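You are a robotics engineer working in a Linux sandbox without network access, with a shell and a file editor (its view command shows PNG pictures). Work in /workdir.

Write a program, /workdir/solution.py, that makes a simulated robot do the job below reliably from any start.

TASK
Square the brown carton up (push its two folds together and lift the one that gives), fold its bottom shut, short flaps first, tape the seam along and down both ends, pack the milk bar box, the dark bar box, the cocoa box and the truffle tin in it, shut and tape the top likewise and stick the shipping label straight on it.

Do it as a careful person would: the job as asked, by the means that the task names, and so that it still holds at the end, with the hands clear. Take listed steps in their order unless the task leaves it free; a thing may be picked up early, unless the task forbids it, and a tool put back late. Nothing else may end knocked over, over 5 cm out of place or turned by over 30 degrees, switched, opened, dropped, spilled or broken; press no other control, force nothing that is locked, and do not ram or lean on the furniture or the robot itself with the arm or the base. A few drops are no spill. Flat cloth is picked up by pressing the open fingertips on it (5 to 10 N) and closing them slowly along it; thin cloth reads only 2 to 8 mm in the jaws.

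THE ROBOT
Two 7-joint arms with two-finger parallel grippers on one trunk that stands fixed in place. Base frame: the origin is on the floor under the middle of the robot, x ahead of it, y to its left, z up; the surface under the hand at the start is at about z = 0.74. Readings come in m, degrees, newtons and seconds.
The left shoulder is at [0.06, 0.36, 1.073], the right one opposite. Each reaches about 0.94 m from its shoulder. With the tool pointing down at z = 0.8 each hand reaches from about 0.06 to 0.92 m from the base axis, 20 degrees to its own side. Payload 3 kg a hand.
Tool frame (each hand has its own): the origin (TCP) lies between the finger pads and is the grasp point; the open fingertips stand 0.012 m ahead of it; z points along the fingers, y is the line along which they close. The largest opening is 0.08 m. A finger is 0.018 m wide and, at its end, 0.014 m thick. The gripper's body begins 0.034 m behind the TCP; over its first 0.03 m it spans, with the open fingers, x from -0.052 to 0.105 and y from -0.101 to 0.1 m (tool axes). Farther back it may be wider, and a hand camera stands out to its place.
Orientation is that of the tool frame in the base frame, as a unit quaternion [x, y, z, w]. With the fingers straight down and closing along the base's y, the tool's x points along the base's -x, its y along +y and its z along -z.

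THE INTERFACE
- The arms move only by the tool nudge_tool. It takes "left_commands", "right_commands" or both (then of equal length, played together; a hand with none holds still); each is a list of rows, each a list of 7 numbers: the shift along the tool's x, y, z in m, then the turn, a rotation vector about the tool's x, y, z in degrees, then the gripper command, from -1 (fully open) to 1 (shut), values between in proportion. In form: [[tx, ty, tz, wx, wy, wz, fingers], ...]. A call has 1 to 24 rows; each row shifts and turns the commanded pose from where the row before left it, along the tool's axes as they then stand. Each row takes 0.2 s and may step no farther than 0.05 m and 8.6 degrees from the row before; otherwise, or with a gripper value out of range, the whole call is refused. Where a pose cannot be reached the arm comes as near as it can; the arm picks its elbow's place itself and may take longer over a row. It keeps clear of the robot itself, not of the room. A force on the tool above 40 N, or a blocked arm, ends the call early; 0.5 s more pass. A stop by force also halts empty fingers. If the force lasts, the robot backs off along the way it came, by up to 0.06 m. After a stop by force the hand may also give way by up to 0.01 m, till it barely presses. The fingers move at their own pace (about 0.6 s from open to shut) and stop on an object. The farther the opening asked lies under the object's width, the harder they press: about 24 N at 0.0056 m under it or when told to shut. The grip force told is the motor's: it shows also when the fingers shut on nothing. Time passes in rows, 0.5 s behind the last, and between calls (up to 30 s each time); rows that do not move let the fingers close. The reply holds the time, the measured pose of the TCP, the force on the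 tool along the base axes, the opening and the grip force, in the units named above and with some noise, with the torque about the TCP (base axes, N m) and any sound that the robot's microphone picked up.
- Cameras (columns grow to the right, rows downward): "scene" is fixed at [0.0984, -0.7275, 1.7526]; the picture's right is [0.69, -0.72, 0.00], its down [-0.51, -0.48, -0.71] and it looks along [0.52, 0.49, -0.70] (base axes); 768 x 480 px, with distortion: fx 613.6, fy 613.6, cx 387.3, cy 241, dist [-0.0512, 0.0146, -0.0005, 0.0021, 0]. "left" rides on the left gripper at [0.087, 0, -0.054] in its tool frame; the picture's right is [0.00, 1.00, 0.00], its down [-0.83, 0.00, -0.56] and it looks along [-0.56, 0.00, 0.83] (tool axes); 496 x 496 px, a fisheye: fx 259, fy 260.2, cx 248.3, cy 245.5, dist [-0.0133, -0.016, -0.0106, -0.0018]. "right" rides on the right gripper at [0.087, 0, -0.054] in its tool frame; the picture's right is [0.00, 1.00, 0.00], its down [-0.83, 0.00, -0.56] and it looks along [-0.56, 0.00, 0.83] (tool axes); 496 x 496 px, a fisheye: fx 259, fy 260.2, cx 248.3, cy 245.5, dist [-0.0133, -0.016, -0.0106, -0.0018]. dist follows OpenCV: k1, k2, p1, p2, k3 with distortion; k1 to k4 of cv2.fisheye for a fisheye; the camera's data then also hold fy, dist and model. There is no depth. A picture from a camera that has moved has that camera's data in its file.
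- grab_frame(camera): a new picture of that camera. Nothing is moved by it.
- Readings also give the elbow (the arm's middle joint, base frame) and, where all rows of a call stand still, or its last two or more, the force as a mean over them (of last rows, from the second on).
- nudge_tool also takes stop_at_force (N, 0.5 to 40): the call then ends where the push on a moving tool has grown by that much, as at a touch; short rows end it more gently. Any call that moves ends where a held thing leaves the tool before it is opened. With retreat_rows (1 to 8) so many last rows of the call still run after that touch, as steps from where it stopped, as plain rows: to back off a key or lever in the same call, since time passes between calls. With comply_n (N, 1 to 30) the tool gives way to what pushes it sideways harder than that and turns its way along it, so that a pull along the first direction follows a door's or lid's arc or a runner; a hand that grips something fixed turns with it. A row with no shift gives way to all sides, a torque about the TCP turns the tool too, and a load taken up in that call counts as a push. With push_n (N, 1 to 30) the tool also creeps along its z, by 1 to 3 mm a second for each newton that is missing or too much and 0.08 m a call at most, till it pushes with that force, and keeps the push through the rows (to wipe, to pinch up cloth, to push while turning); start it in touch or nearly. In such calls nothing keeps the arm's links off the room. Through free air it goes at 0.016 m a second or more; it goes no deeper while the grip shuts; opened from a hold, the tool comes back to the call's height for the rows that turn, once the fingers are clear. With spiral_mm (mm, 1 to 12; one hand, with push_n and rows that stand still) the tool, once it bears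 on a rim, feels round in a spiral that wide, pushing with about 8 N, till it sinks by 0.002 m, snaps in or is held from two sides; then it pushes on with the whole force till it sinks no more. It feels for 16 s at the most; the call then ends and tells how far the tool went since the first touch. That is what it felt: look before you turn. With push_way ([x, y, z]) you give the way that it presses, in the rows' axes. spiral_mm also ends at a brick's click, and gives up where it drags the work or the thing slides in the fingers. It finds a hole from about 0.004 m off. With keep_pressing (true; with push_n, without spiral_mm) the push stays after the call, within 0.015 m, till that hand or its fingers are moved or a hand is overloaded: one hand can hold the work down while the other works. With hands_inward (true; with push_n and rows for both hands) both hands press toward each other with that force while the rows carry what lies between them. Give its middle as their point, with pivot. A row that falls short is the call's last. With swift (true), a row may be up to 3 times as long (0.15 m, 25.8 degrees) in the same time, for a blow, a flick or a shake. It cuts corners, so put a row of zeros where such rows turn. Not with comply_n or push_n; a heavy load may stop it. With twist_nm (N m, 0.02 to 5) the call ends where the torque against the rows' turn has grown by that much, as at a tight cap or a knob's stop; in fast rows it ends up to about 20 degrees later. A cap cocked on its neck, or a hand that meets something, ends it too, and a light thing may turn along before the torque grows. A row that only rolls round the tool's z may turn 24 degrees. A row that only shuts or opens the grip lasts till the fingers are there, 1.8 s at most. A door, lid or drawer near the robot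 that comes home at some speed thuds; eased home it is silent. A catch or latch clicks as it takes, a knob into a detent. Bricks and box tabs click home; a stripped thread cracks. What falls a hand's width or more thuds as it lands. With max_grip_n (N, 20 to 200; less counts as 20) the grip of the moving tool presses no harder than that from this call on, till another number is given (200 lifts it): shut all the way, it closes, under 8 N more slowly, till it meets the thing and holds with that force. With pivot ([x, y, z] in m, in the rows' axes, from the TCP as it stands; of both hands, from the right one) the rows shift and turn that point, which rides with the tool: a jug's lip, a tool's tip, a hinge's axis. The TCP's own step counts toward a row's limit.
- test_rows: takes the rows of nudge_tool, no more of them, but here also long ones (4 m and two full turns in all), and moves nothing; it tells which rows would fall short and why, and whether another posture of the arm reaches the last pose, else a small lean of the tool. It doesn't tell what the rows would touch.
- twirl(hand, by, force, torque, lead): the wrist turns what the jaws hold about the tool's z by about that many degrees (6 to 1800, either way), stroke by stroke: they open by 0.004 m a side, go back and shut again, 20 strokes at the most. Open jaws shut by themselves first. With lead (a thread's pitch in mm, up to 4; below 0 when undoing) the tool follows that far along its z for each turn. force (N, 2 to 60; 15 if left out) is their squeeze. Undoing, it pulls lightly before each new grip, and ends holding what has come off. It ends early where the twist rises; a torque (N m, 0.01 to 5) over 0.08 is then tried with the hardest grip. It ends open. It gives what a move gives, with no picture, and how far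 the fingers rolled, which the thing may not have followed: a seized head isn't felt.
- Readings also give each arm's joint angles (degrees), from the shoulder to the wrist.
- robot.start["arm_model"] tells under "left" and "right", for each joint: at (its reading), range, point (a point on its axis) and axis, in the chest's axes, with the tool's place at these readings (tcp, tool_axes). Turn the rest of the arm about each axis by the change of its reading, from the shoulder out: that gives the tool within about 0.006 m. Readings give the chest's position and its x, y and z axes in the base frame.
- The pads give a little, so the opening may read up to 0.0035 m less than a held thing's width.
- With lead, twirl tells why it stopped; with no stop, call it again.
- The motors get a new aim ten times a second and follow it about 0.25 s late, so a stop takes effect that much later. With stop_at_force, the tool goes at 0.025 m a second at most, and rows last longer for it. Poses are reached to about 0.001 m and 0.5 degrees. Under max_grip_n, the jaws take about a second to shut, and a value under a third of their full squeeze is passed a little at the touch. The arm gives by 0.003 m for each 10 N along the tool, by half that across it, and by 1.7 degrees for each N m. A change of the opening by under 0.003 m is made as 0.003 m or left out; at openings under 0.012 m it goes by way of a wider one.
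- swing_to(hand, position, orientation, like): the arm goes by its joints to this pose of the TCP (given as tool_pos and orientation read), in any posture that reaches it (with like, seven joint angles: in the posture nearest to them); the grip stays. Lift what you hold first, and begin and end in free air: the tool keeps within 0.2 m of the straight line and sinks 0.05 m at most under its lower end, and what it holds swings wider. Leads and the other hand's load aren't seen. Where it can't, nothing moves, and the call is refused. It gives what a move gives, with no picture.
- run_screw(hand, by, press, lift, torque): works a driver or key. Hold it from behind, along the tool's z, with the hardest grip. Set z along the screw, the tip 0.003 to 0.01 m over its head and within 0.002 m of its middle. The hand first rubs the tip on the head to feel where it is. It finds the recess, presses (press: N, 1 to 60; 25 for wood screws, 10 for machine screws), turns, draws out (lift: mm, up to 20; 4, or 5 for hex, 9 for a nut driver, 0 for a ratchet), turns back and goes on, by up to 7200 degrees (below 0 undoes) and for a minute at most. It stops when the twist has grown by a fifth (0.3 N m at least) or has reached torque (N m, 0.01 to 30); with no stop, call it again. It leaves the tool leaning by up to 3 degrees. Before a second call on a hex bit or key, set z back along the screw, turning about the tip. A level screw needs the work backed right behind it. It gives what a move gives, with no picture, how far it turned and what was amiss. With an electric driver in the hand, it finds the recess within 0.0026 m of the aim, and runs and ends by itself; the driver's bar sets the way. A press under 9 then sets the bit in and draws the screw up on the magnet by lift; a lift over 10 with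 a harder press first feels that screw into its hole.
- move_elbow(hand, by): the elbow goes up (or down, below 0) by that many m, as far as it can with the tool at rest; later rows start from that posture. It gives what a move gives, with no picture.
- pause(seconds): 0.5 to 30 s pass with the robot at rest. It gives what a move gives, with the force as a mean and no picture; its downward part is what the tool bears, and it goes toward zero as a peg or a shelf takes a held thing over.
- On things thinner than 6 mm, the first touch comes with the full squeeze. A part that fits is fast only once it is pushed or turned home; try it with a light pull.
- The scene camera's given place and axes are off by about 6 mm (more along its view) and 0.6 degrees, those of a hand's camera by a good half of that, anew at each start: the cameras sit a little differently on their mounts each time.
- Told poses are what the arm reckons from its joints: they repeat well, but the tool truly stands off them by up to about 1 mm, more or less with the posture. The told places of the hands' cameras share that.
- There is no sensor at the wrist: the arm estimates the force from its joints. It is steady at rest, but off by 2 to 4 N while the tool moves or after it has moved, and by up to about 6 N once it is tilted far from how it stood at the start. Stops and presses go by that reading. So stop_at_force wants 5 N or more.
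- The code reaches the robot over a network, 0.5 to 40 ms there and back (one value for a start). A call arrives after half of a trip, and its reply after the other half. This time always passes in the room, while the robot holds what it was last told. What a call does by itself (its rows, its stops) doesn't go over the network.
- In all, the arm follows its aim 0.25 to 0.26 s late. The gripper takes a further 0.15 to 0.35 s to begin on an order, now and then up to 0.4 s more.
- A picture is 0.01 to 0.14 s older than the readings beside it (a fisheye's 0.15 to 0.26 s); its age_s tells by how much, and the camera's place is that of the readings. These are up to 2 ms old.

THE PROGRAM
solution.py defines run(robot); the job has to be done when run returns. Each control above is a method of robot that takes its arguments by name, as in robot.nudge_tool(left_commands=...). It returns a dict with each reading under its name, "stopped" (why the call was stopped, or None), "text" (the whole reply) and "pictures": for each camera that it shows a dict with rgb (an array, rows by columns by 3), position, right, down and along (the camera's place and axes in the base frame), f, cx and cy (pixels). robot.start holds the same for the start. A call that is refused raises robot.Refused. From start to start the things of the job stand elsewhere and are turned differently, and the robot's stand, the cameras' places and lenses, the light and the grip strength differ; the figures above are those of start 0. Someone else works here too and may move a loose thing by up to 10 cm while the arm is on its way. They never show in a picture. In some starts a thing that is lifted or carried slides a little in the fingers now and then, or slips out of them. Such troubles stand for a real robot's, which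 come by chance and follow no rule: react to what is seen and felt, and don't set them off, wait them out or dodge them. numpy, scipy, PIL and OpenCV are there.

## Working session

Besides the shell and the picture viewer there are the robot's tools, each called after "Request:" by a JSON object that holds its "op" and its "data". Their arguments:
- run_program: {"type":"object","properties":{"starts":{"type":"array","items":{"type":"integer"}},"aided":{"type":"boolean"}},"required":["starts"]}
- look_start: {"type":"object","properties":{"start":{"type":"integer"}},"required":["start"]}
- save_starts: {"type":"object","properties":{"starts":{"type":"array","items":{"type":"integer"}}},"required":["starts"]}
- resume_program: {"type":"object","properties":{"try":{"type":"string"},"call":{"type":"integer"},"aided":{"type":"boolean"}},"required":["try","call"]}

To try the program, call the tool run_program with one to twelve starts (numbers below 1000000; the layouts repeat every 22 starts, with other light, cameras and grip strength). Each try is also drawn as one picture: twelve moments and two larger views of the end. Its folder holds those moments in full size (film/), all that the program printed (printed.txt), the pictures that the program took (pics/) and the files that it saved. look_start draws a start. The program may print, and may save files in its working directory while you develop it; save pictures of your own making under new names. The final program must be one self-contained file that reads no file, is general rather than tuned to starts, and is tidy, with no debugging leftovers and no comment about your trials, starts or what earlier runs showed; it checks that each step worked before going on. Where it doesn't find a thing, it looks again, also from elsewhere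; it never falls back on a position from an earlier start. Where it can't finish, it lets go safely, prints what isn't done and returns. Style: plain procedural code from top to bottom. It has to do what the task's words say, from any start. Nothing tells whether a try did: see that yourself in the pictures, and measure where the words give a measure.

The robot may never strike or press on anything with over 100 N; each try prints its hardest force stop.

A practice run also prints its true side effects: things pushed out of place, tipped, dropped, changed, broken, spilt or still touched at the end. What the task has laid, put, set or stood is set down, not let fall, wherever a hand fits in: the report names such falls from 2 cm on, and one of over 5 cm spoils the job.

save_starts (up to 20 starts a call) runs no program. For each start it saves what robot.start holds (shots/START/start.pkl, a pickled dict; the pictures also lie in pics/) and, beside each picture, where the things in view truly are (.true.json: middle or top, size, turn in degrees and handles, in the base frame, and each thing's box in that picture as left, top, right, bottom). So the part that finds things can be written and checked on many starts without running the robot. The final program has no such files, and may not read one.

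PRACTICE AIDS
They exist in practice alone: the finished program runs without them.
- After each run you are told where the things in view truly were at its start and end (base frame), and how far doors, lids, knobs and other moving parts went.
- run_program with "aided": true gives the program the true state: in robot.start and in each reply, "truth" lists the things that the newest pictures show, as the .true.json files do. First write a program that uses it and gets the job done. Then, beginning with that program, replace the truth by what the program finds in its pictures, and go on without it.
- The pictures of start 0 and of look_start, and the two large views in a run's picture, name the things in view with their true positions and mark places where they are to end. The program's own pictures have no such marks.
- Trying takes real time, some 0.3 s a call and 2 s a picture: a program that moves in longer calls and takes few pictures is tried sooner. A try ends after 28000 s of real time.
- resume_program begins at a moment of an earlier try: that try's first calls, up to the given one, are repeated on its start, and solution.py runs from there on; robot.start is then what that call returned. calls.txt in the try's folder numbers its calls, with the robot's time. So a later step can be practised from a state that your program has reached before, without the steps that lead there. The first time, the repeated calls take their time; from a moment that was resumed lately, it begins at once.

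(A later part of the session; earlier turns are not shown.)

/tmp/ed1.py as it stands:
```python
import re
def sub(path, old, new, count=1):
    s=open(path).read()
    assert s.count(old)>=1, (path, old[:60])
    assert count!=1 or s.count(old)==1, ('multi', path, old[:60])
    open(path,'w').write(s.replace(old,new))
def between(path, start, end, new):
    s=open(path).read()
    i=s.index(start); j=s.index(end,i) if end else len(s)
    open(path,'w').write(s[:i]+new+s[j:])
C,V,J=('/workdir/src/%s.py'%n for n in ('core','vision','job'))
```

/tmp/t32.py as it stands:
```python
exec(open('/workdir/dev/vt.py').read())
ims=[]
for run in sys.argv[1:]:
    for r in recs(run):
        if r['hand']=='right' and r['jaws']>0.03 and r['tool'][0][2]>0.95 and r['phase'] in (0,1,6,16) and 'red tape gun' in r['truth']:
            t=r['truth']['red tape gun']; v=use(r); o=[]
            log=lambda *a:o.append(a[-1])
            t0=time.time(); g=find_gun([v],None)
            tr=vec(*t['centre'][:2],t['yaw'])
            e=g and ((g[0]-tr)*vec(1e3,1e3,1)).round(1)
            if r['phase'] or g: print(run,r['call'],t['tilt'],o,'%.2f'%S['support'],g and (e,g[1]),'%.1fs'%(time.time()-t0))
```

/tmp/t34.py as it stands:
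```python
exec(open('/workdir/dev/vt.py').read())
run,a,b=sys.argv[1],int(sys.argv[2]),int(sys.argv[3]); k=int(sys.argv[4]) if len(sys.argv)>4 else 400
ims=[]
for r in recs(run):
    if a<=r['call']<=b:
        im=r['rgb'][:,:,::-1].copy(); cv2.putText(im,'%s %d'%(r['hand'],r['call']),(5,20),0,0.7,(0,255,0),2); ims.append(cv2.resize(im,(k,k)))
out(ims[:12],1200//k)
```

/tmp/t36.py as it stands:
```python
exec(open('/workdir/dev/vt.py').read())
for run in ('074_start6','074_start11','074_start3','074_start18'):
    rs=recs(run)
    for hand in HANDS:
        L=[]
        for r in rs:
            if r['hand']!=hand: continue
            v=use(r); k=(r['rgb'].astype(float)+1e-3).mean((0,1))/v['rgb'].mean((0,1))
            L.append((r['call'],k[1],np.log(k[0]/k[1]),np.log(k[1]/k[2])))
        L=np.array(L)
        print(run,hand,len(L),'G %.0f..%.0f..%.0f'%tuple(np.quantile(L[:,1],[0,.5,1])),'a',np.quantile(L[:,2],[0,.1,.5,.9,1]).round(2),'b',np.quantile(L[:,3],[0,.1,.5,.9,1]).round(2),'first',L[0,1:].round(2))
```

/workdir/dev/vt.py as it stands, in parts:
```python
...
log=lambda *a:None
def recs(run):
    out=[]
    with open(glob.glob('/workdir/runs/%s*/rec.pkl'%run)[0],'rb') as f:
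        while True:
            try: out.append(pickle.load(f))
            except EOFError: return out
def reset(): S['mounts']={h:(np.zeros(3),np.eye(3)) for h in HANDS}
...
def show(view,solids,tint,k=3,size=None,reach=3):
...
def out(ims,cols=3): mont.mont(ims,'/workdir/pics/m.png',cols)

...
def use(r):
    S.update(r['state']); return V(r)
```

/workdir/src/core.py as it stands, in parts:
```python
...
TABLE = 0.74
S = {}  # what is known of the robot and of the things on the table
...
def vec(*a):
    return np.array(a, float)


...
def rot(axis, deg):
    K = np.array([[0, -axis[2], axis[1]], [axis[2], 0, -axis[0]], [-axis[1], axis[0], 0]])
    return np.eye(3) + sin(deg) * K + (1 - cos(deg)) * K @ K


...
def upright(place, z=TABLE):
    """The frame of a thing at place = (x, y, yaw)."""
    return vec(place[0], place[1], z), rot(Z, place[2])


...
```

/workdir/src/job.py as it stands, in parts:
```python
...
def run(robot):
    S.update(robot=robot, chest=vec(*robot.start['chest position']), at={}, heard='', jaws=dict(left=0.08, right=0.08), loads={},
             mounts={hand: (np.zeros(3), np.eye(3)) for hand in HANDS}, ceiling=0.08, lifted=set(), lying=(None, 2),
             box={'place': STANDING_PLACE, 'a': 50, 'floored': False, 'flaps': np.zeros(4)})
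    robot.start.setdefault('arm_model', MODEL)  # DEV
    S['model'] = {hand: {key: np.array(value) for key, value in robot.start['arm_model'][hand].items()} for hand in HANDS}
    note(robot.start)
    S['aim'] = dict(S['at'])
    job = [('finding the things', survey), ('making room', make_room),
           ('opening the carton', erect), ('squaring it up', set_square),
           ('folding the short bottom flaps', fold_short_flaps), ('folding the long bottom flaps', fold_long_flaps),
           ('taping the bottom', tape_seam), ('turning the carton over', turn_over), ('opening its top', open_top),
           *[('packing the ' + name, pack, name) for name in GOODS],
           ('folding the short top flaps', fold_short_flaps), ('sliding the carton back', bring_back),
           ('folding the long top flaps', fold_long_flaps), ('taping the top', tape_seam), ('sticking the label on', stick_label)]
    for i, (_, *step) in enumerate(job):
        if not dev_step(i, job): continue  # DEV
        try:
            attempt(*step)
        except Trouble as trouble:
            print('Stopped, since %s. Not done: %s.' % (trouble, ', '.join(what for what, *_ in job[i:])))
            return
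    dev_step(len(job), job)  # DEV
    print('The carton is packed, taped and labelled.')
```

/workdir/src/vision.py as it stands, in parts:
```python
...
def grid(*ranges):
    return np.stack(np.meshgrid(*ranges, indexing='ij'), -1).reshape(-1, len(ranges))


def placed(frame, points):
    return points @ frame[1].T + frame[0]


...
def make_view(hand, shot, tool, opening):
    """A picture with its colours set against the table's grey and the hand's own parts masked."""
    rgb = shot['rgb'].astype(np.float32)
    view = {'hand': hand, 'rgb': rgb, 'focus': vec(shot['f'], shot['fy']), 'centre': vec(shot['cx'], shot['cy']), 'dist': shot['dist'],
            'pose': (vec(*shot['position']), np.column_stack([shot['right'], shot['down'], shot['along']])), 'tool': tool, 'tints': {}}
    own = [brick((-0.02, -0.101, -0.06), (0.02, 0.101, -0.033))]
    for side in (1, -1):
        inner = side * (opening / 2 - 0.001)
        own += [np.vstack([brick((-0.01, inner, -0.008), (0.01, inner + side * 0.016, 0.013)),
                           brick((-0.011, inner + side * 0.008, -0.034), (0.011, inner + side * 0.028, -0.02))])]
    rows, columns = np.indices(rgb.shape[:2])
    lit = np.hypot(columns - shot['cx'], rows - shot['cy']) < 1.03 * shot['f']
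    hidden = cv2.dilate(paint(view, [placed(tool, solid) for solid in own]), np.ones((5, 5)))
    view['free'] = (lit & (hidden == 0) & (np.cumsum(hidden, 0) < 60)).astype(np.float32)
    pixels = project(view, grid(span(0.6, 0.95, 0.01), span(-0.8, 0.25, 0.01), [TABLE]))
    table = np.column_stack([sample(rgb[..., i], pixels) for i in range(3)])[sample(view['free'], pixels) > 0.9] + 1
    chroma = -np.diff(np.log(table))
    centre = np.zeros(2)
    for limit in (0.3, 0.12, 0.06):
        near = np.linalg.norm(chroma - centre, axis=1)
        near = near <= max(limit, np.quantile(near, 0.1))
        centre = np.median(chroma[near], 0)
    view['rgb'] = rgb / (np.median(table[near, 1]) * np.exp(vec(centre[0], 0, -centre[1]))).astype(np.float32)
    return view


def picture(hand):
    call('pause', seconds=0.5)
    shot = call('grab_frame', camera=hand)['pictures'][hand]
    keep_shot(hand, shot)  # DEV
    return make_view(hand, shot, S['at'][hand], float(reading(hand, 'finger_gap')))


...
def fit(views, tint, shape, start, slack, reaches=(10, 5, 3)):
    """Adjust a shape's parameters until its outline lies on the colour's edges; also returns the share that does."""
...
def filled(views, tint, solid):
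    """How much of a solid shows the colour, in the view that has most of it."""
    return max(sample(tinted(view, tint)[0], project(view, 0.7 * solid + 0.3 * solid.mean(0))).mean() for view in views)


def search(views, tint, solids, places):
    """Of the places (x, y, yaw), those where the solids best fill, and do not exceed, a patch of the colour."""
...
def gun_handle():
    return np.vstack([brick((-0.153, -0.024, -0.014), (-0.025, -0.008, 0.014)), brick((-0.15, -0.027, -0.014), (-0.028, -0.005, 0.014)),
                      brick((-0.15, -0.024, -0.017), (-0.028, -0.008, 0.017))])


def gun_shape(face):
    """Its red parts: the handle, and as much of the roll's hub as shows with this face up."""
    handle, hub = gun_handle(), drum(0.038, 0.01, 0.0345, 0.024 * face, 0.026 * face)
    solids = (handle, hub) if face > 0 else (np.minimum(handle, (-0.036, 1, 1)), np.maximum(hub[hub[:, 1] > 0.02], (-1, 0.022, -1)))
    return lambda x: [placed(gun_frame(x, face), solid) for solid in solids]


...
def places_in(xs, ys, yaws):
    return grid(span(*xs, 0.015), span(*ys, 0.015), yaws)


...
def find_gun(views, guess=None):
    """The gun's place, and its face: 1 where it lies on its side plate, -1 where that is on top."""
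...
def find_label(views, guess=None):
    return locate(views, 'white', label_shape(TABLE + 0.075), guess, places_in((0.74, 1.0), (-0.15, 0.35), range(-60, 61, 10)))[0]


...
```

View /workdir/pics/m.png

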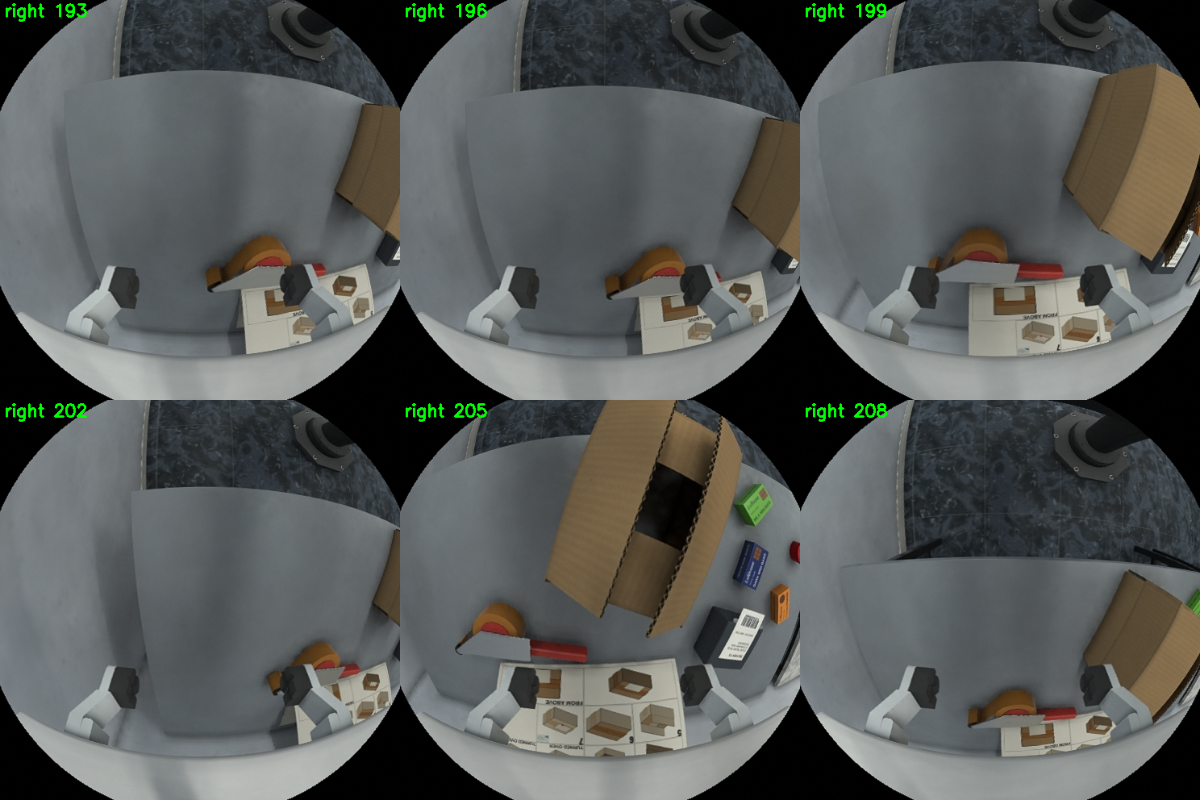

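```bash
cd /workdir; cat > /tmp/e1.py <<'E'
exec(open('/tmp/ed1.py').read())
between(V,"    chroma = -np.diff(np.log(table))\n","def picture(hand):",'''    chroma = -np.diff(np.log(table))
    if hand not in S['greys']:
        cast = np.zeros(2)
        for limit in (0.3, 0.12, 0.06):
            off = np.linalg.norm(chroma - cast, axis=1)
            plain = off <= max(limit, np.quantile(off, 0.1))
            cast = np.median(chroma[plain], 0)
        S['greys'][hand] = cast, np.median(table[plain, 1])
    cast, level = S['greys'][hand]
    level = np.median(np.r_[table[np.linalg.norm(chroma - cast, axis=1) < 0.06, 1], np.full(100, level)])
    view['rgb'] = rgb / (level * np.exp(vec(cast[0], 0, -cast[1]))).astype(np.float32)
    return view


''')
sub(J,"ceiling=0.08, lifted=set(),","greys={}, ceiling=0.08, lifted=set(),")
sub('/workdir/dev/vt.py',"            except EOFError: return out","""            except EOFError: break
    S['greys']={}
    for r in out:
        if r['hand'] not in S['greys']: use(r)
    return out""")
sub('/workdir/dev/vt.py',"    S.update(r['state']); return V(r)","    S.update({k:v for k,v in r['state'].items() if k!='greys'}); return V(r)")
E
python3 /tmp/e1.py; python3 /tmp/t36.py; cat src/devvision.py
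cat > /tmp/t37.py <<'E'
exec(open('/workdir/dev/vt.py').read())
ims=[]
for r in recs('074_start16'):
    if r['call'] in (199,205,208):
        v=use(r); t=r['truth']['red tape gun']; print(t['centre'],t['yaw'],t['handles'])
        tr=vec(*t['centre'][:2],t['yaw'])
        x,s=fit([v],'red',gun_shape(-1),tr,vec(.02,.02,12)); print(x,s,[filled([v],'red',so) for so in gun_shape(-1)(x)])
        places=places_in((0.55, 1.0), (-0.95, 0.05), range(-180, 180, 6))
        print(search([v],'red',gun_shape(-1)(np.zeros(3)),places))
        ims+=[show(v,gun_shape(-1)(x),'red')]
out(ims)
E
python3 /tmp/t37.py
```

```text
074_start6 left 54 G 90..100..110 a [-0.13 -0.13 -0.13 -0.13 -0.13] b [-0.1 -0.1 -0.1 -0.1 -0.1] first [100.27  -0.13  -0.1 ]
074_start6 right 46 G 72..89..115 a [-0.1 -0.1 -0.1 -0.1 -0.1] b [-0.09 -0.09 -0.09 -0.09 -0.09] first [84.45 -0.1  -0.09]
074_start11 left 55 G 80..94..103 a [-0.08 -0.08 -0.08 -0.08 -0.08] b [-0.05 -0.05 -0.05 -0.05 -0.05] first [102.55  -0.08  -0.05]
074_start11 right 36 G 85..99..135 a [-0.09 -0.09 -0.09 -0.09 -0.09] b [-0.06 -0.06 -0.06 -0.06 -0.06] first [109.62  -0.09  -0.06]
074_start3 left 53 G 95..103..116 a [-0.03 -0.03 -0.03 -0.03 -0.03] b [-0.03 -0.03 -0.03 -0.03 -0.03] first [102.58  -0.03  -0.03]
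074_start3 right 35 G 85..93..115 a [-0.08 -0.08 -0.08 -0.08 -0.08] b [-0.03 -0.03 -0.03 -0.03 -0.03] first [96.8  -0.08 -0.03]
074_start18 left 49 G 86..98..109 a [-0.07 -0.07 -0.07 -0.07 -0.07] b [-0.05 -0.05 -0.05 -0.05 -0.05] first [96.77 -0.07 -0.05]
074_start18 right 35 G 81..99..126 a [-0.07 -0.07 -0.07 -0.07 -0.07] b [-0.05 -0.05 -0.04 -0.04 -0.04] first [103.48  -0.07  -0.04]


def keep_shot(hand, shot):
    import pickle
    meta = {k: v for k, v in shot.items() if k != 'rgb'}
    with open('rec.pkl', 'ab') as fh:
        pickle.dump(dict(meta, rgb=shot['rgb'], hand=hand, tool=S['at'][hand], jaws=float(reading(hand, 'finger_gap')), truth=dict(TRUTH), t=S['reply']['time_s'],
                         call=S['calls'] - 1, phase=S.get('phase'), state={k: v for k, v in S.items() if k in ('box', 'goods', 'gun', 'label', 'lying', 'edges', 'mounts', 'at')}), fh)


def true_place(f, a):
    T = TRUTH
    if f == 'find_lying' and TRUTH['brown carton left wall']['now'] < 20:
        l, k = vec(*T['brown carton left wall']['centre']), vec(*T['brown carton back wall']['centre'])
        d = unit((l - k)[:2])
        return vec(*(k[:2] + d * 0.1499), math.degrees(math.atan2(-d[0], d[1])))
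    if f == 'find_box':
        t, k = T['brown carton'], T['brown carton back wall']
        return vec(*((vec(*t['centre']) + vec(*k['centre'])) / 2)[:2], t['yaw'])
    t = T[{'find_lying': 'brown carton', 'find_gun': 'red tape gun', 'find_label': 'shipping label'}.get(f) or a[1]]
    return vec(*t['centre'][:2], t['yaw'] + 90 * (f in ('find_lying', 'find_label')))


def checked(f):
    def g(*a):
        r = f(*a)
        n = f.__name__
        name = a[1][:5] if n == 'find_good' else n[5:]
        if r is None:
            log(name, 'NOT SEEN q%.2f' % S['support'])
            return r
        x = r['place'] if n == 'find_box' else r[0] if n in ('find_lying', 'find_gun') else r
        more = ' a%.0f %s' % (r['a'], r['flaps'].round().astype(int)) if n == 'find_box' else ' a%.0f' % r[1] if n == 'find_lying' else ' face %d' % r[1] if n == 'find_gun' else ''
        try:
            e = (x - true_place(n, a)) * vec(1e3, 1e3, 1) if TRUTH else np.zeros(3)
            e[2] = 0 if 'truf' in name else (e[2] + 90) % 180 - 90
            if n == 'find_box':
                w = ['right top', 'left top', 'back top', 'front top'] if r['floored'] else ['left bottom', 'right bottom', 'back bottom', 'front bottom']
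                more += ' true a%.0f %s' % (180 - TRUTH['brown carton back wall']['now'], [round(TRUTH.get('brown carton %s flap' % k, {}).get('now', 999)) for k in w])
        except (KeyError, ValueError):
            e = np.zeros(3)
        if n != 'find_good' or np.abs(e).max() > 3.5 or S['support'] < 0.65:
            log('%s (%.3f %.3f %.0f) e(%.1f %.1f %.1f) q%.2f%s' % (name, *x, *e, S['support'], more))
        return r
    return g


find_lying, find_box, find_good, find_gun, find_label = map(checked, (find_lying, find_box, find_good, find_gun, find_label))
[0.929, -0.432, 0.767] -99.0 [[0.961, -0.343, 0.761]]
[  0.928  -0.431 -99.42 ] 0.8636363636363636 [np.float32(0.99807733), np.float32(1.0)]
[array([ 0.97 , -0.249, 90.   ]), array([  0.97 ,  -0.278, -84.   ]), array([ 1.   , -0.234, 78.   ]), array([  0.94 ,  -0.249, 114.   ])]
[0.929, -0.432, 0.767] -99.0 [[0.961, -0.343, 0.761]]
[  0.929  -0.432 -99.451] 0.9565217391304348 [np.float32(1.0), np.float32(0.9991474)]
[array([  0.955,  -0.398, 156.   ]), array([   0.97 ,   -0.398, -180.   ]), array([  0.955,  -0.368, 150.   ]), array([  0.955,  -0.428, 156.   ])]
[0.929, -0.432, 0.767] -99.0 [[0.961, -0.343, 0.761]]
[  0.927  -0.43  -99.203] 0.8260869565217391 [np.float32(0.977238), np.float32(0.9889821)]
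[array([ 0.97 , -0.249, 90.   ]), array([  0.895,  -0.204, 126.   ]), array([  0.925,  -0.189, 114.   ]), array([  0.895,  -0.323, -30.   ])]
```

View /workdir/pics/m.png

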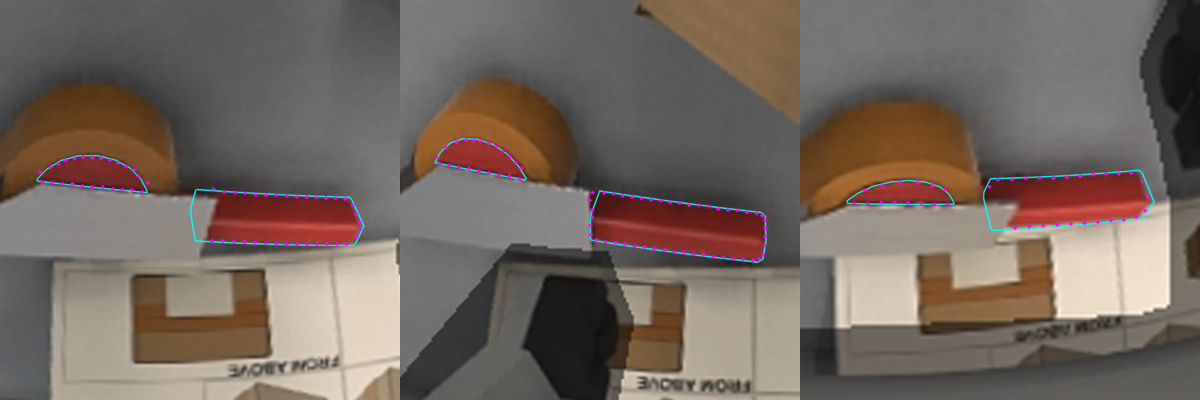

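```bash
cd /workdir; cat > /tmp/e2.py <<'E'
exec(open('/tmp/ed1.py').read())
between(V,"def find_gun(views, guess=None):","def find_label(",'''def find_gun(views, guess=None):
    """The gun's place, and its face: 1 where it lies on its side plate, -1 where that is on top."""
    def handle(x):
        return [placed(upright(x, TABLE + 0.025), gun_handle() + vec(0.089, 0.016, 0))]

    def guesses():
        yield from [guess] if guess else []
        for middle in search(views, 'red', handle(np.zeros(3)), places_in((0.52, 1.04), (-0.95, 0.05), range(0, 180, 10))):
            middle = fit(views, 'red', handle, middle, slack)[0]
            for face, turn in grid((1, -1), (0, 180)):
                yaw = (middle[2] + turn + 180) % 360 - 180
                yield vec(*middle[:2], yaw) + rot(Z, yaw) @ vec(0.092, 0.016 * face, 0), face

    slack, best = vec(0.02, 0.02, 12), (0.62, None)
    for place, face in guesses():
        place, support = fit(views, 'red', gun_shape(face), place, slack, (10, 8, 5, 3))
        support *= min(0.8, *[filled(views, 'red', solid) for solid in gun_shape(face)(place)]) / 0.8
        best = max(best, (support, (place, face)), key=lambda result: result[0])
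        S['support'] = best[0]  # DEV
        if support > 0.8:
            break
    return best[1]


''')
E
python3 /tmp/e2.py; python3 /tmp/t32.py 074_start16 069_start4 069_start10 074_start13 074_start4 2>&1 | awk '{print}' | sed 's/array//; s/np.int64//' | awk '!s[$1 $3 $5]++' | cut -c1-120 | head -120
```

```text
074_start16 7 0 [] 0.98 (([ 7.1, -3.9,  0.7]), (1)) 0.1s
074_start16 10 0 [] 0.96 (([-3.2,  6.4,  1. ]), (1)) 0.2s
074_start16 53 0 [] 0.99 (([-0.9,  0.9,  1.1]), (1)) 0.1s
074_start16 189 176 [] 0.89 (([-0.9,  1.1, -0. ]), (-1)) 0.2s
074_start16 193 176 [] 0.62 None 0.4s
074_start16 199 176 [] 0.86 (([-0.8,  0.7, -0.4]), (-1)) 0.1s
074_start16 205 176 [] 0.96 (([-0.4,  0.1, -0.4]), (-1)) 0.2s
074_start16 228 176 [] 0.85 (([-1.3,  0.8, -0.6]), (-1)) 0.2s
074_start16 234 176 [] 0.99 (([-0.6,  0. , -0.3]), (-1)) 0.2s
069_start4 4 0 [] 0.88 (([-8.7,  0.8,  0.9]), (1)) 0.1s
069_start4 7 0 [] 0.87 (([-8.5,  4. ,  0.9]), (1)) 0.1s
069_start4 10 0 [] 0.90 (([-4.1, -1.4,  0.9]), (1)) 0.1s
069_start4 62 0 [] 0.97 (([-1.5, -0.4,  0.5]), (1)) 0.1s
069_start4 70 0 [] 1.00 (([-1.4,  1.9,  0.6]), (1)) 0.1s
069_start4 249 0 [] 0.98 (([-1.3, -0.6,  0.4]), (1)) 0.1s
069_start4 563 176 [] 0.62 None 0.5s
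069_start10 7 0 [] 1.00 (([-3.4, -4.5,  0.7]), (1)) 0.1s
069_start10 10 0 [] 0.94 (([0.9, 0. , 0.4]), (1)) 0.1s
069_start10 13 0 [] 0.99 (([-0.1, -3.7,  0.3]), (1)) 0.1s
069_start10 264 0 [] 0.96 (([-3.3, -0. ,  0.5]), (1)) 0.1s
069_start10 572 176 [] 0.62 None 0.3s
069_start10 581 176 [] 0.92 (([-1. , -0.6, -1.1]), (-1)) 0.1s
069_start10 591 176 [] 0.91 (([-1.5, -0.5, -1.4]), (-1)) 0.1s
069_start10 630 176 [] 0.95 (([-1.3, -0.4, -1.1]), (-1)) 0.1s
069_start10 640 176 [] 0.96 (([-0.7,  0.4, -0.7]), (-1)) 0.1s
069_start10 680 176 [] 0.97 (([-1.4, -0.2, -0.7]), (-1)) 0.1s
069_start10 710 176 [] 0.99 (([-0.7,  0.5, -1.2]), (-1)) 0.1s
074_start13 4 0 [] 0.97 (([-2. ,  1. ,  0.6]), (1)) 0.2s
074_start13 7 0 [] 0.95 (([-1.4,  0.8,  0.6]), (1)) 0.1s
074_start13 100 0 [] 1.00 (([-0.9,  1.5,  0.8]), (1)) 0.1s
074_start13 543 176 [] 0.62 None 0.2s
074_start13 547 176 [] 0.95 (([-0. ,  0.3, -1.6]), (-1)) 0.1s
074_start4 4 0 [] 0.88 (([-8.6,  0.5,  1. ]), (1)) 0.1s
074_start4 7 0 [] 0.87 (([-8.3,  3.6,  0.9]), (1)) 0.1s
074_start4 10 0 [] 0.90 (([-4.2, -1.4,  0.9]), (1)) 0.1s
074_start4 49 0 [] 0.99 (([-1.2,  0.5,  0.7]), (1)) 0.1s
074_start4 57 0 [] 0.97 (([-1.5, -0.3,  0.7]), (1)) 0.1s
074_start4 82 0 [] 1.00 (([-1.2,  2.1,  0.6]), (1)) 0.1s
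074_start4 264 0 [] 0.95 (([-1.7, -0.6,  0.6]), (1)) 0.1s
074_start4 575 176 [] 0.62 None 0.4s
074_start4 579 176 [] 0.96 (([ 0.7, -1.5, -1.2]), (-1)) 0.1s
```

```bash
cd /workdir; python3 /tmp/t32.py 069_start4 | awk '$2>550' | head -12; python3 /tmp/t34.py 069_start4 555 580
```

```text
069_start4 563 176 [] 0.62 None 0.5s
069_start4 572 176 [] 0.62 None 0.5s
069_start4 575 176 [] 0.62 None 0.4s
069_start4 578 176 [] 0.62 None 0.4s
069_start4 588 176 [] 0.62 None 0.4s
069_start4 597 176 [] 0.62 None 0.4s
069_start4 600 176 [] 0.62 None 0.4s
069_start4 603 176 [] 0.62 None 0.4s
069_start4 613 176 [] 0.62 None 0.5s
069_start4 622 176 [] 0.62 None 0.4s
069_start4 625 176 [] 0.62 None 0.4s
069_start4 628 176 [] 0.62 None 0.4s
```

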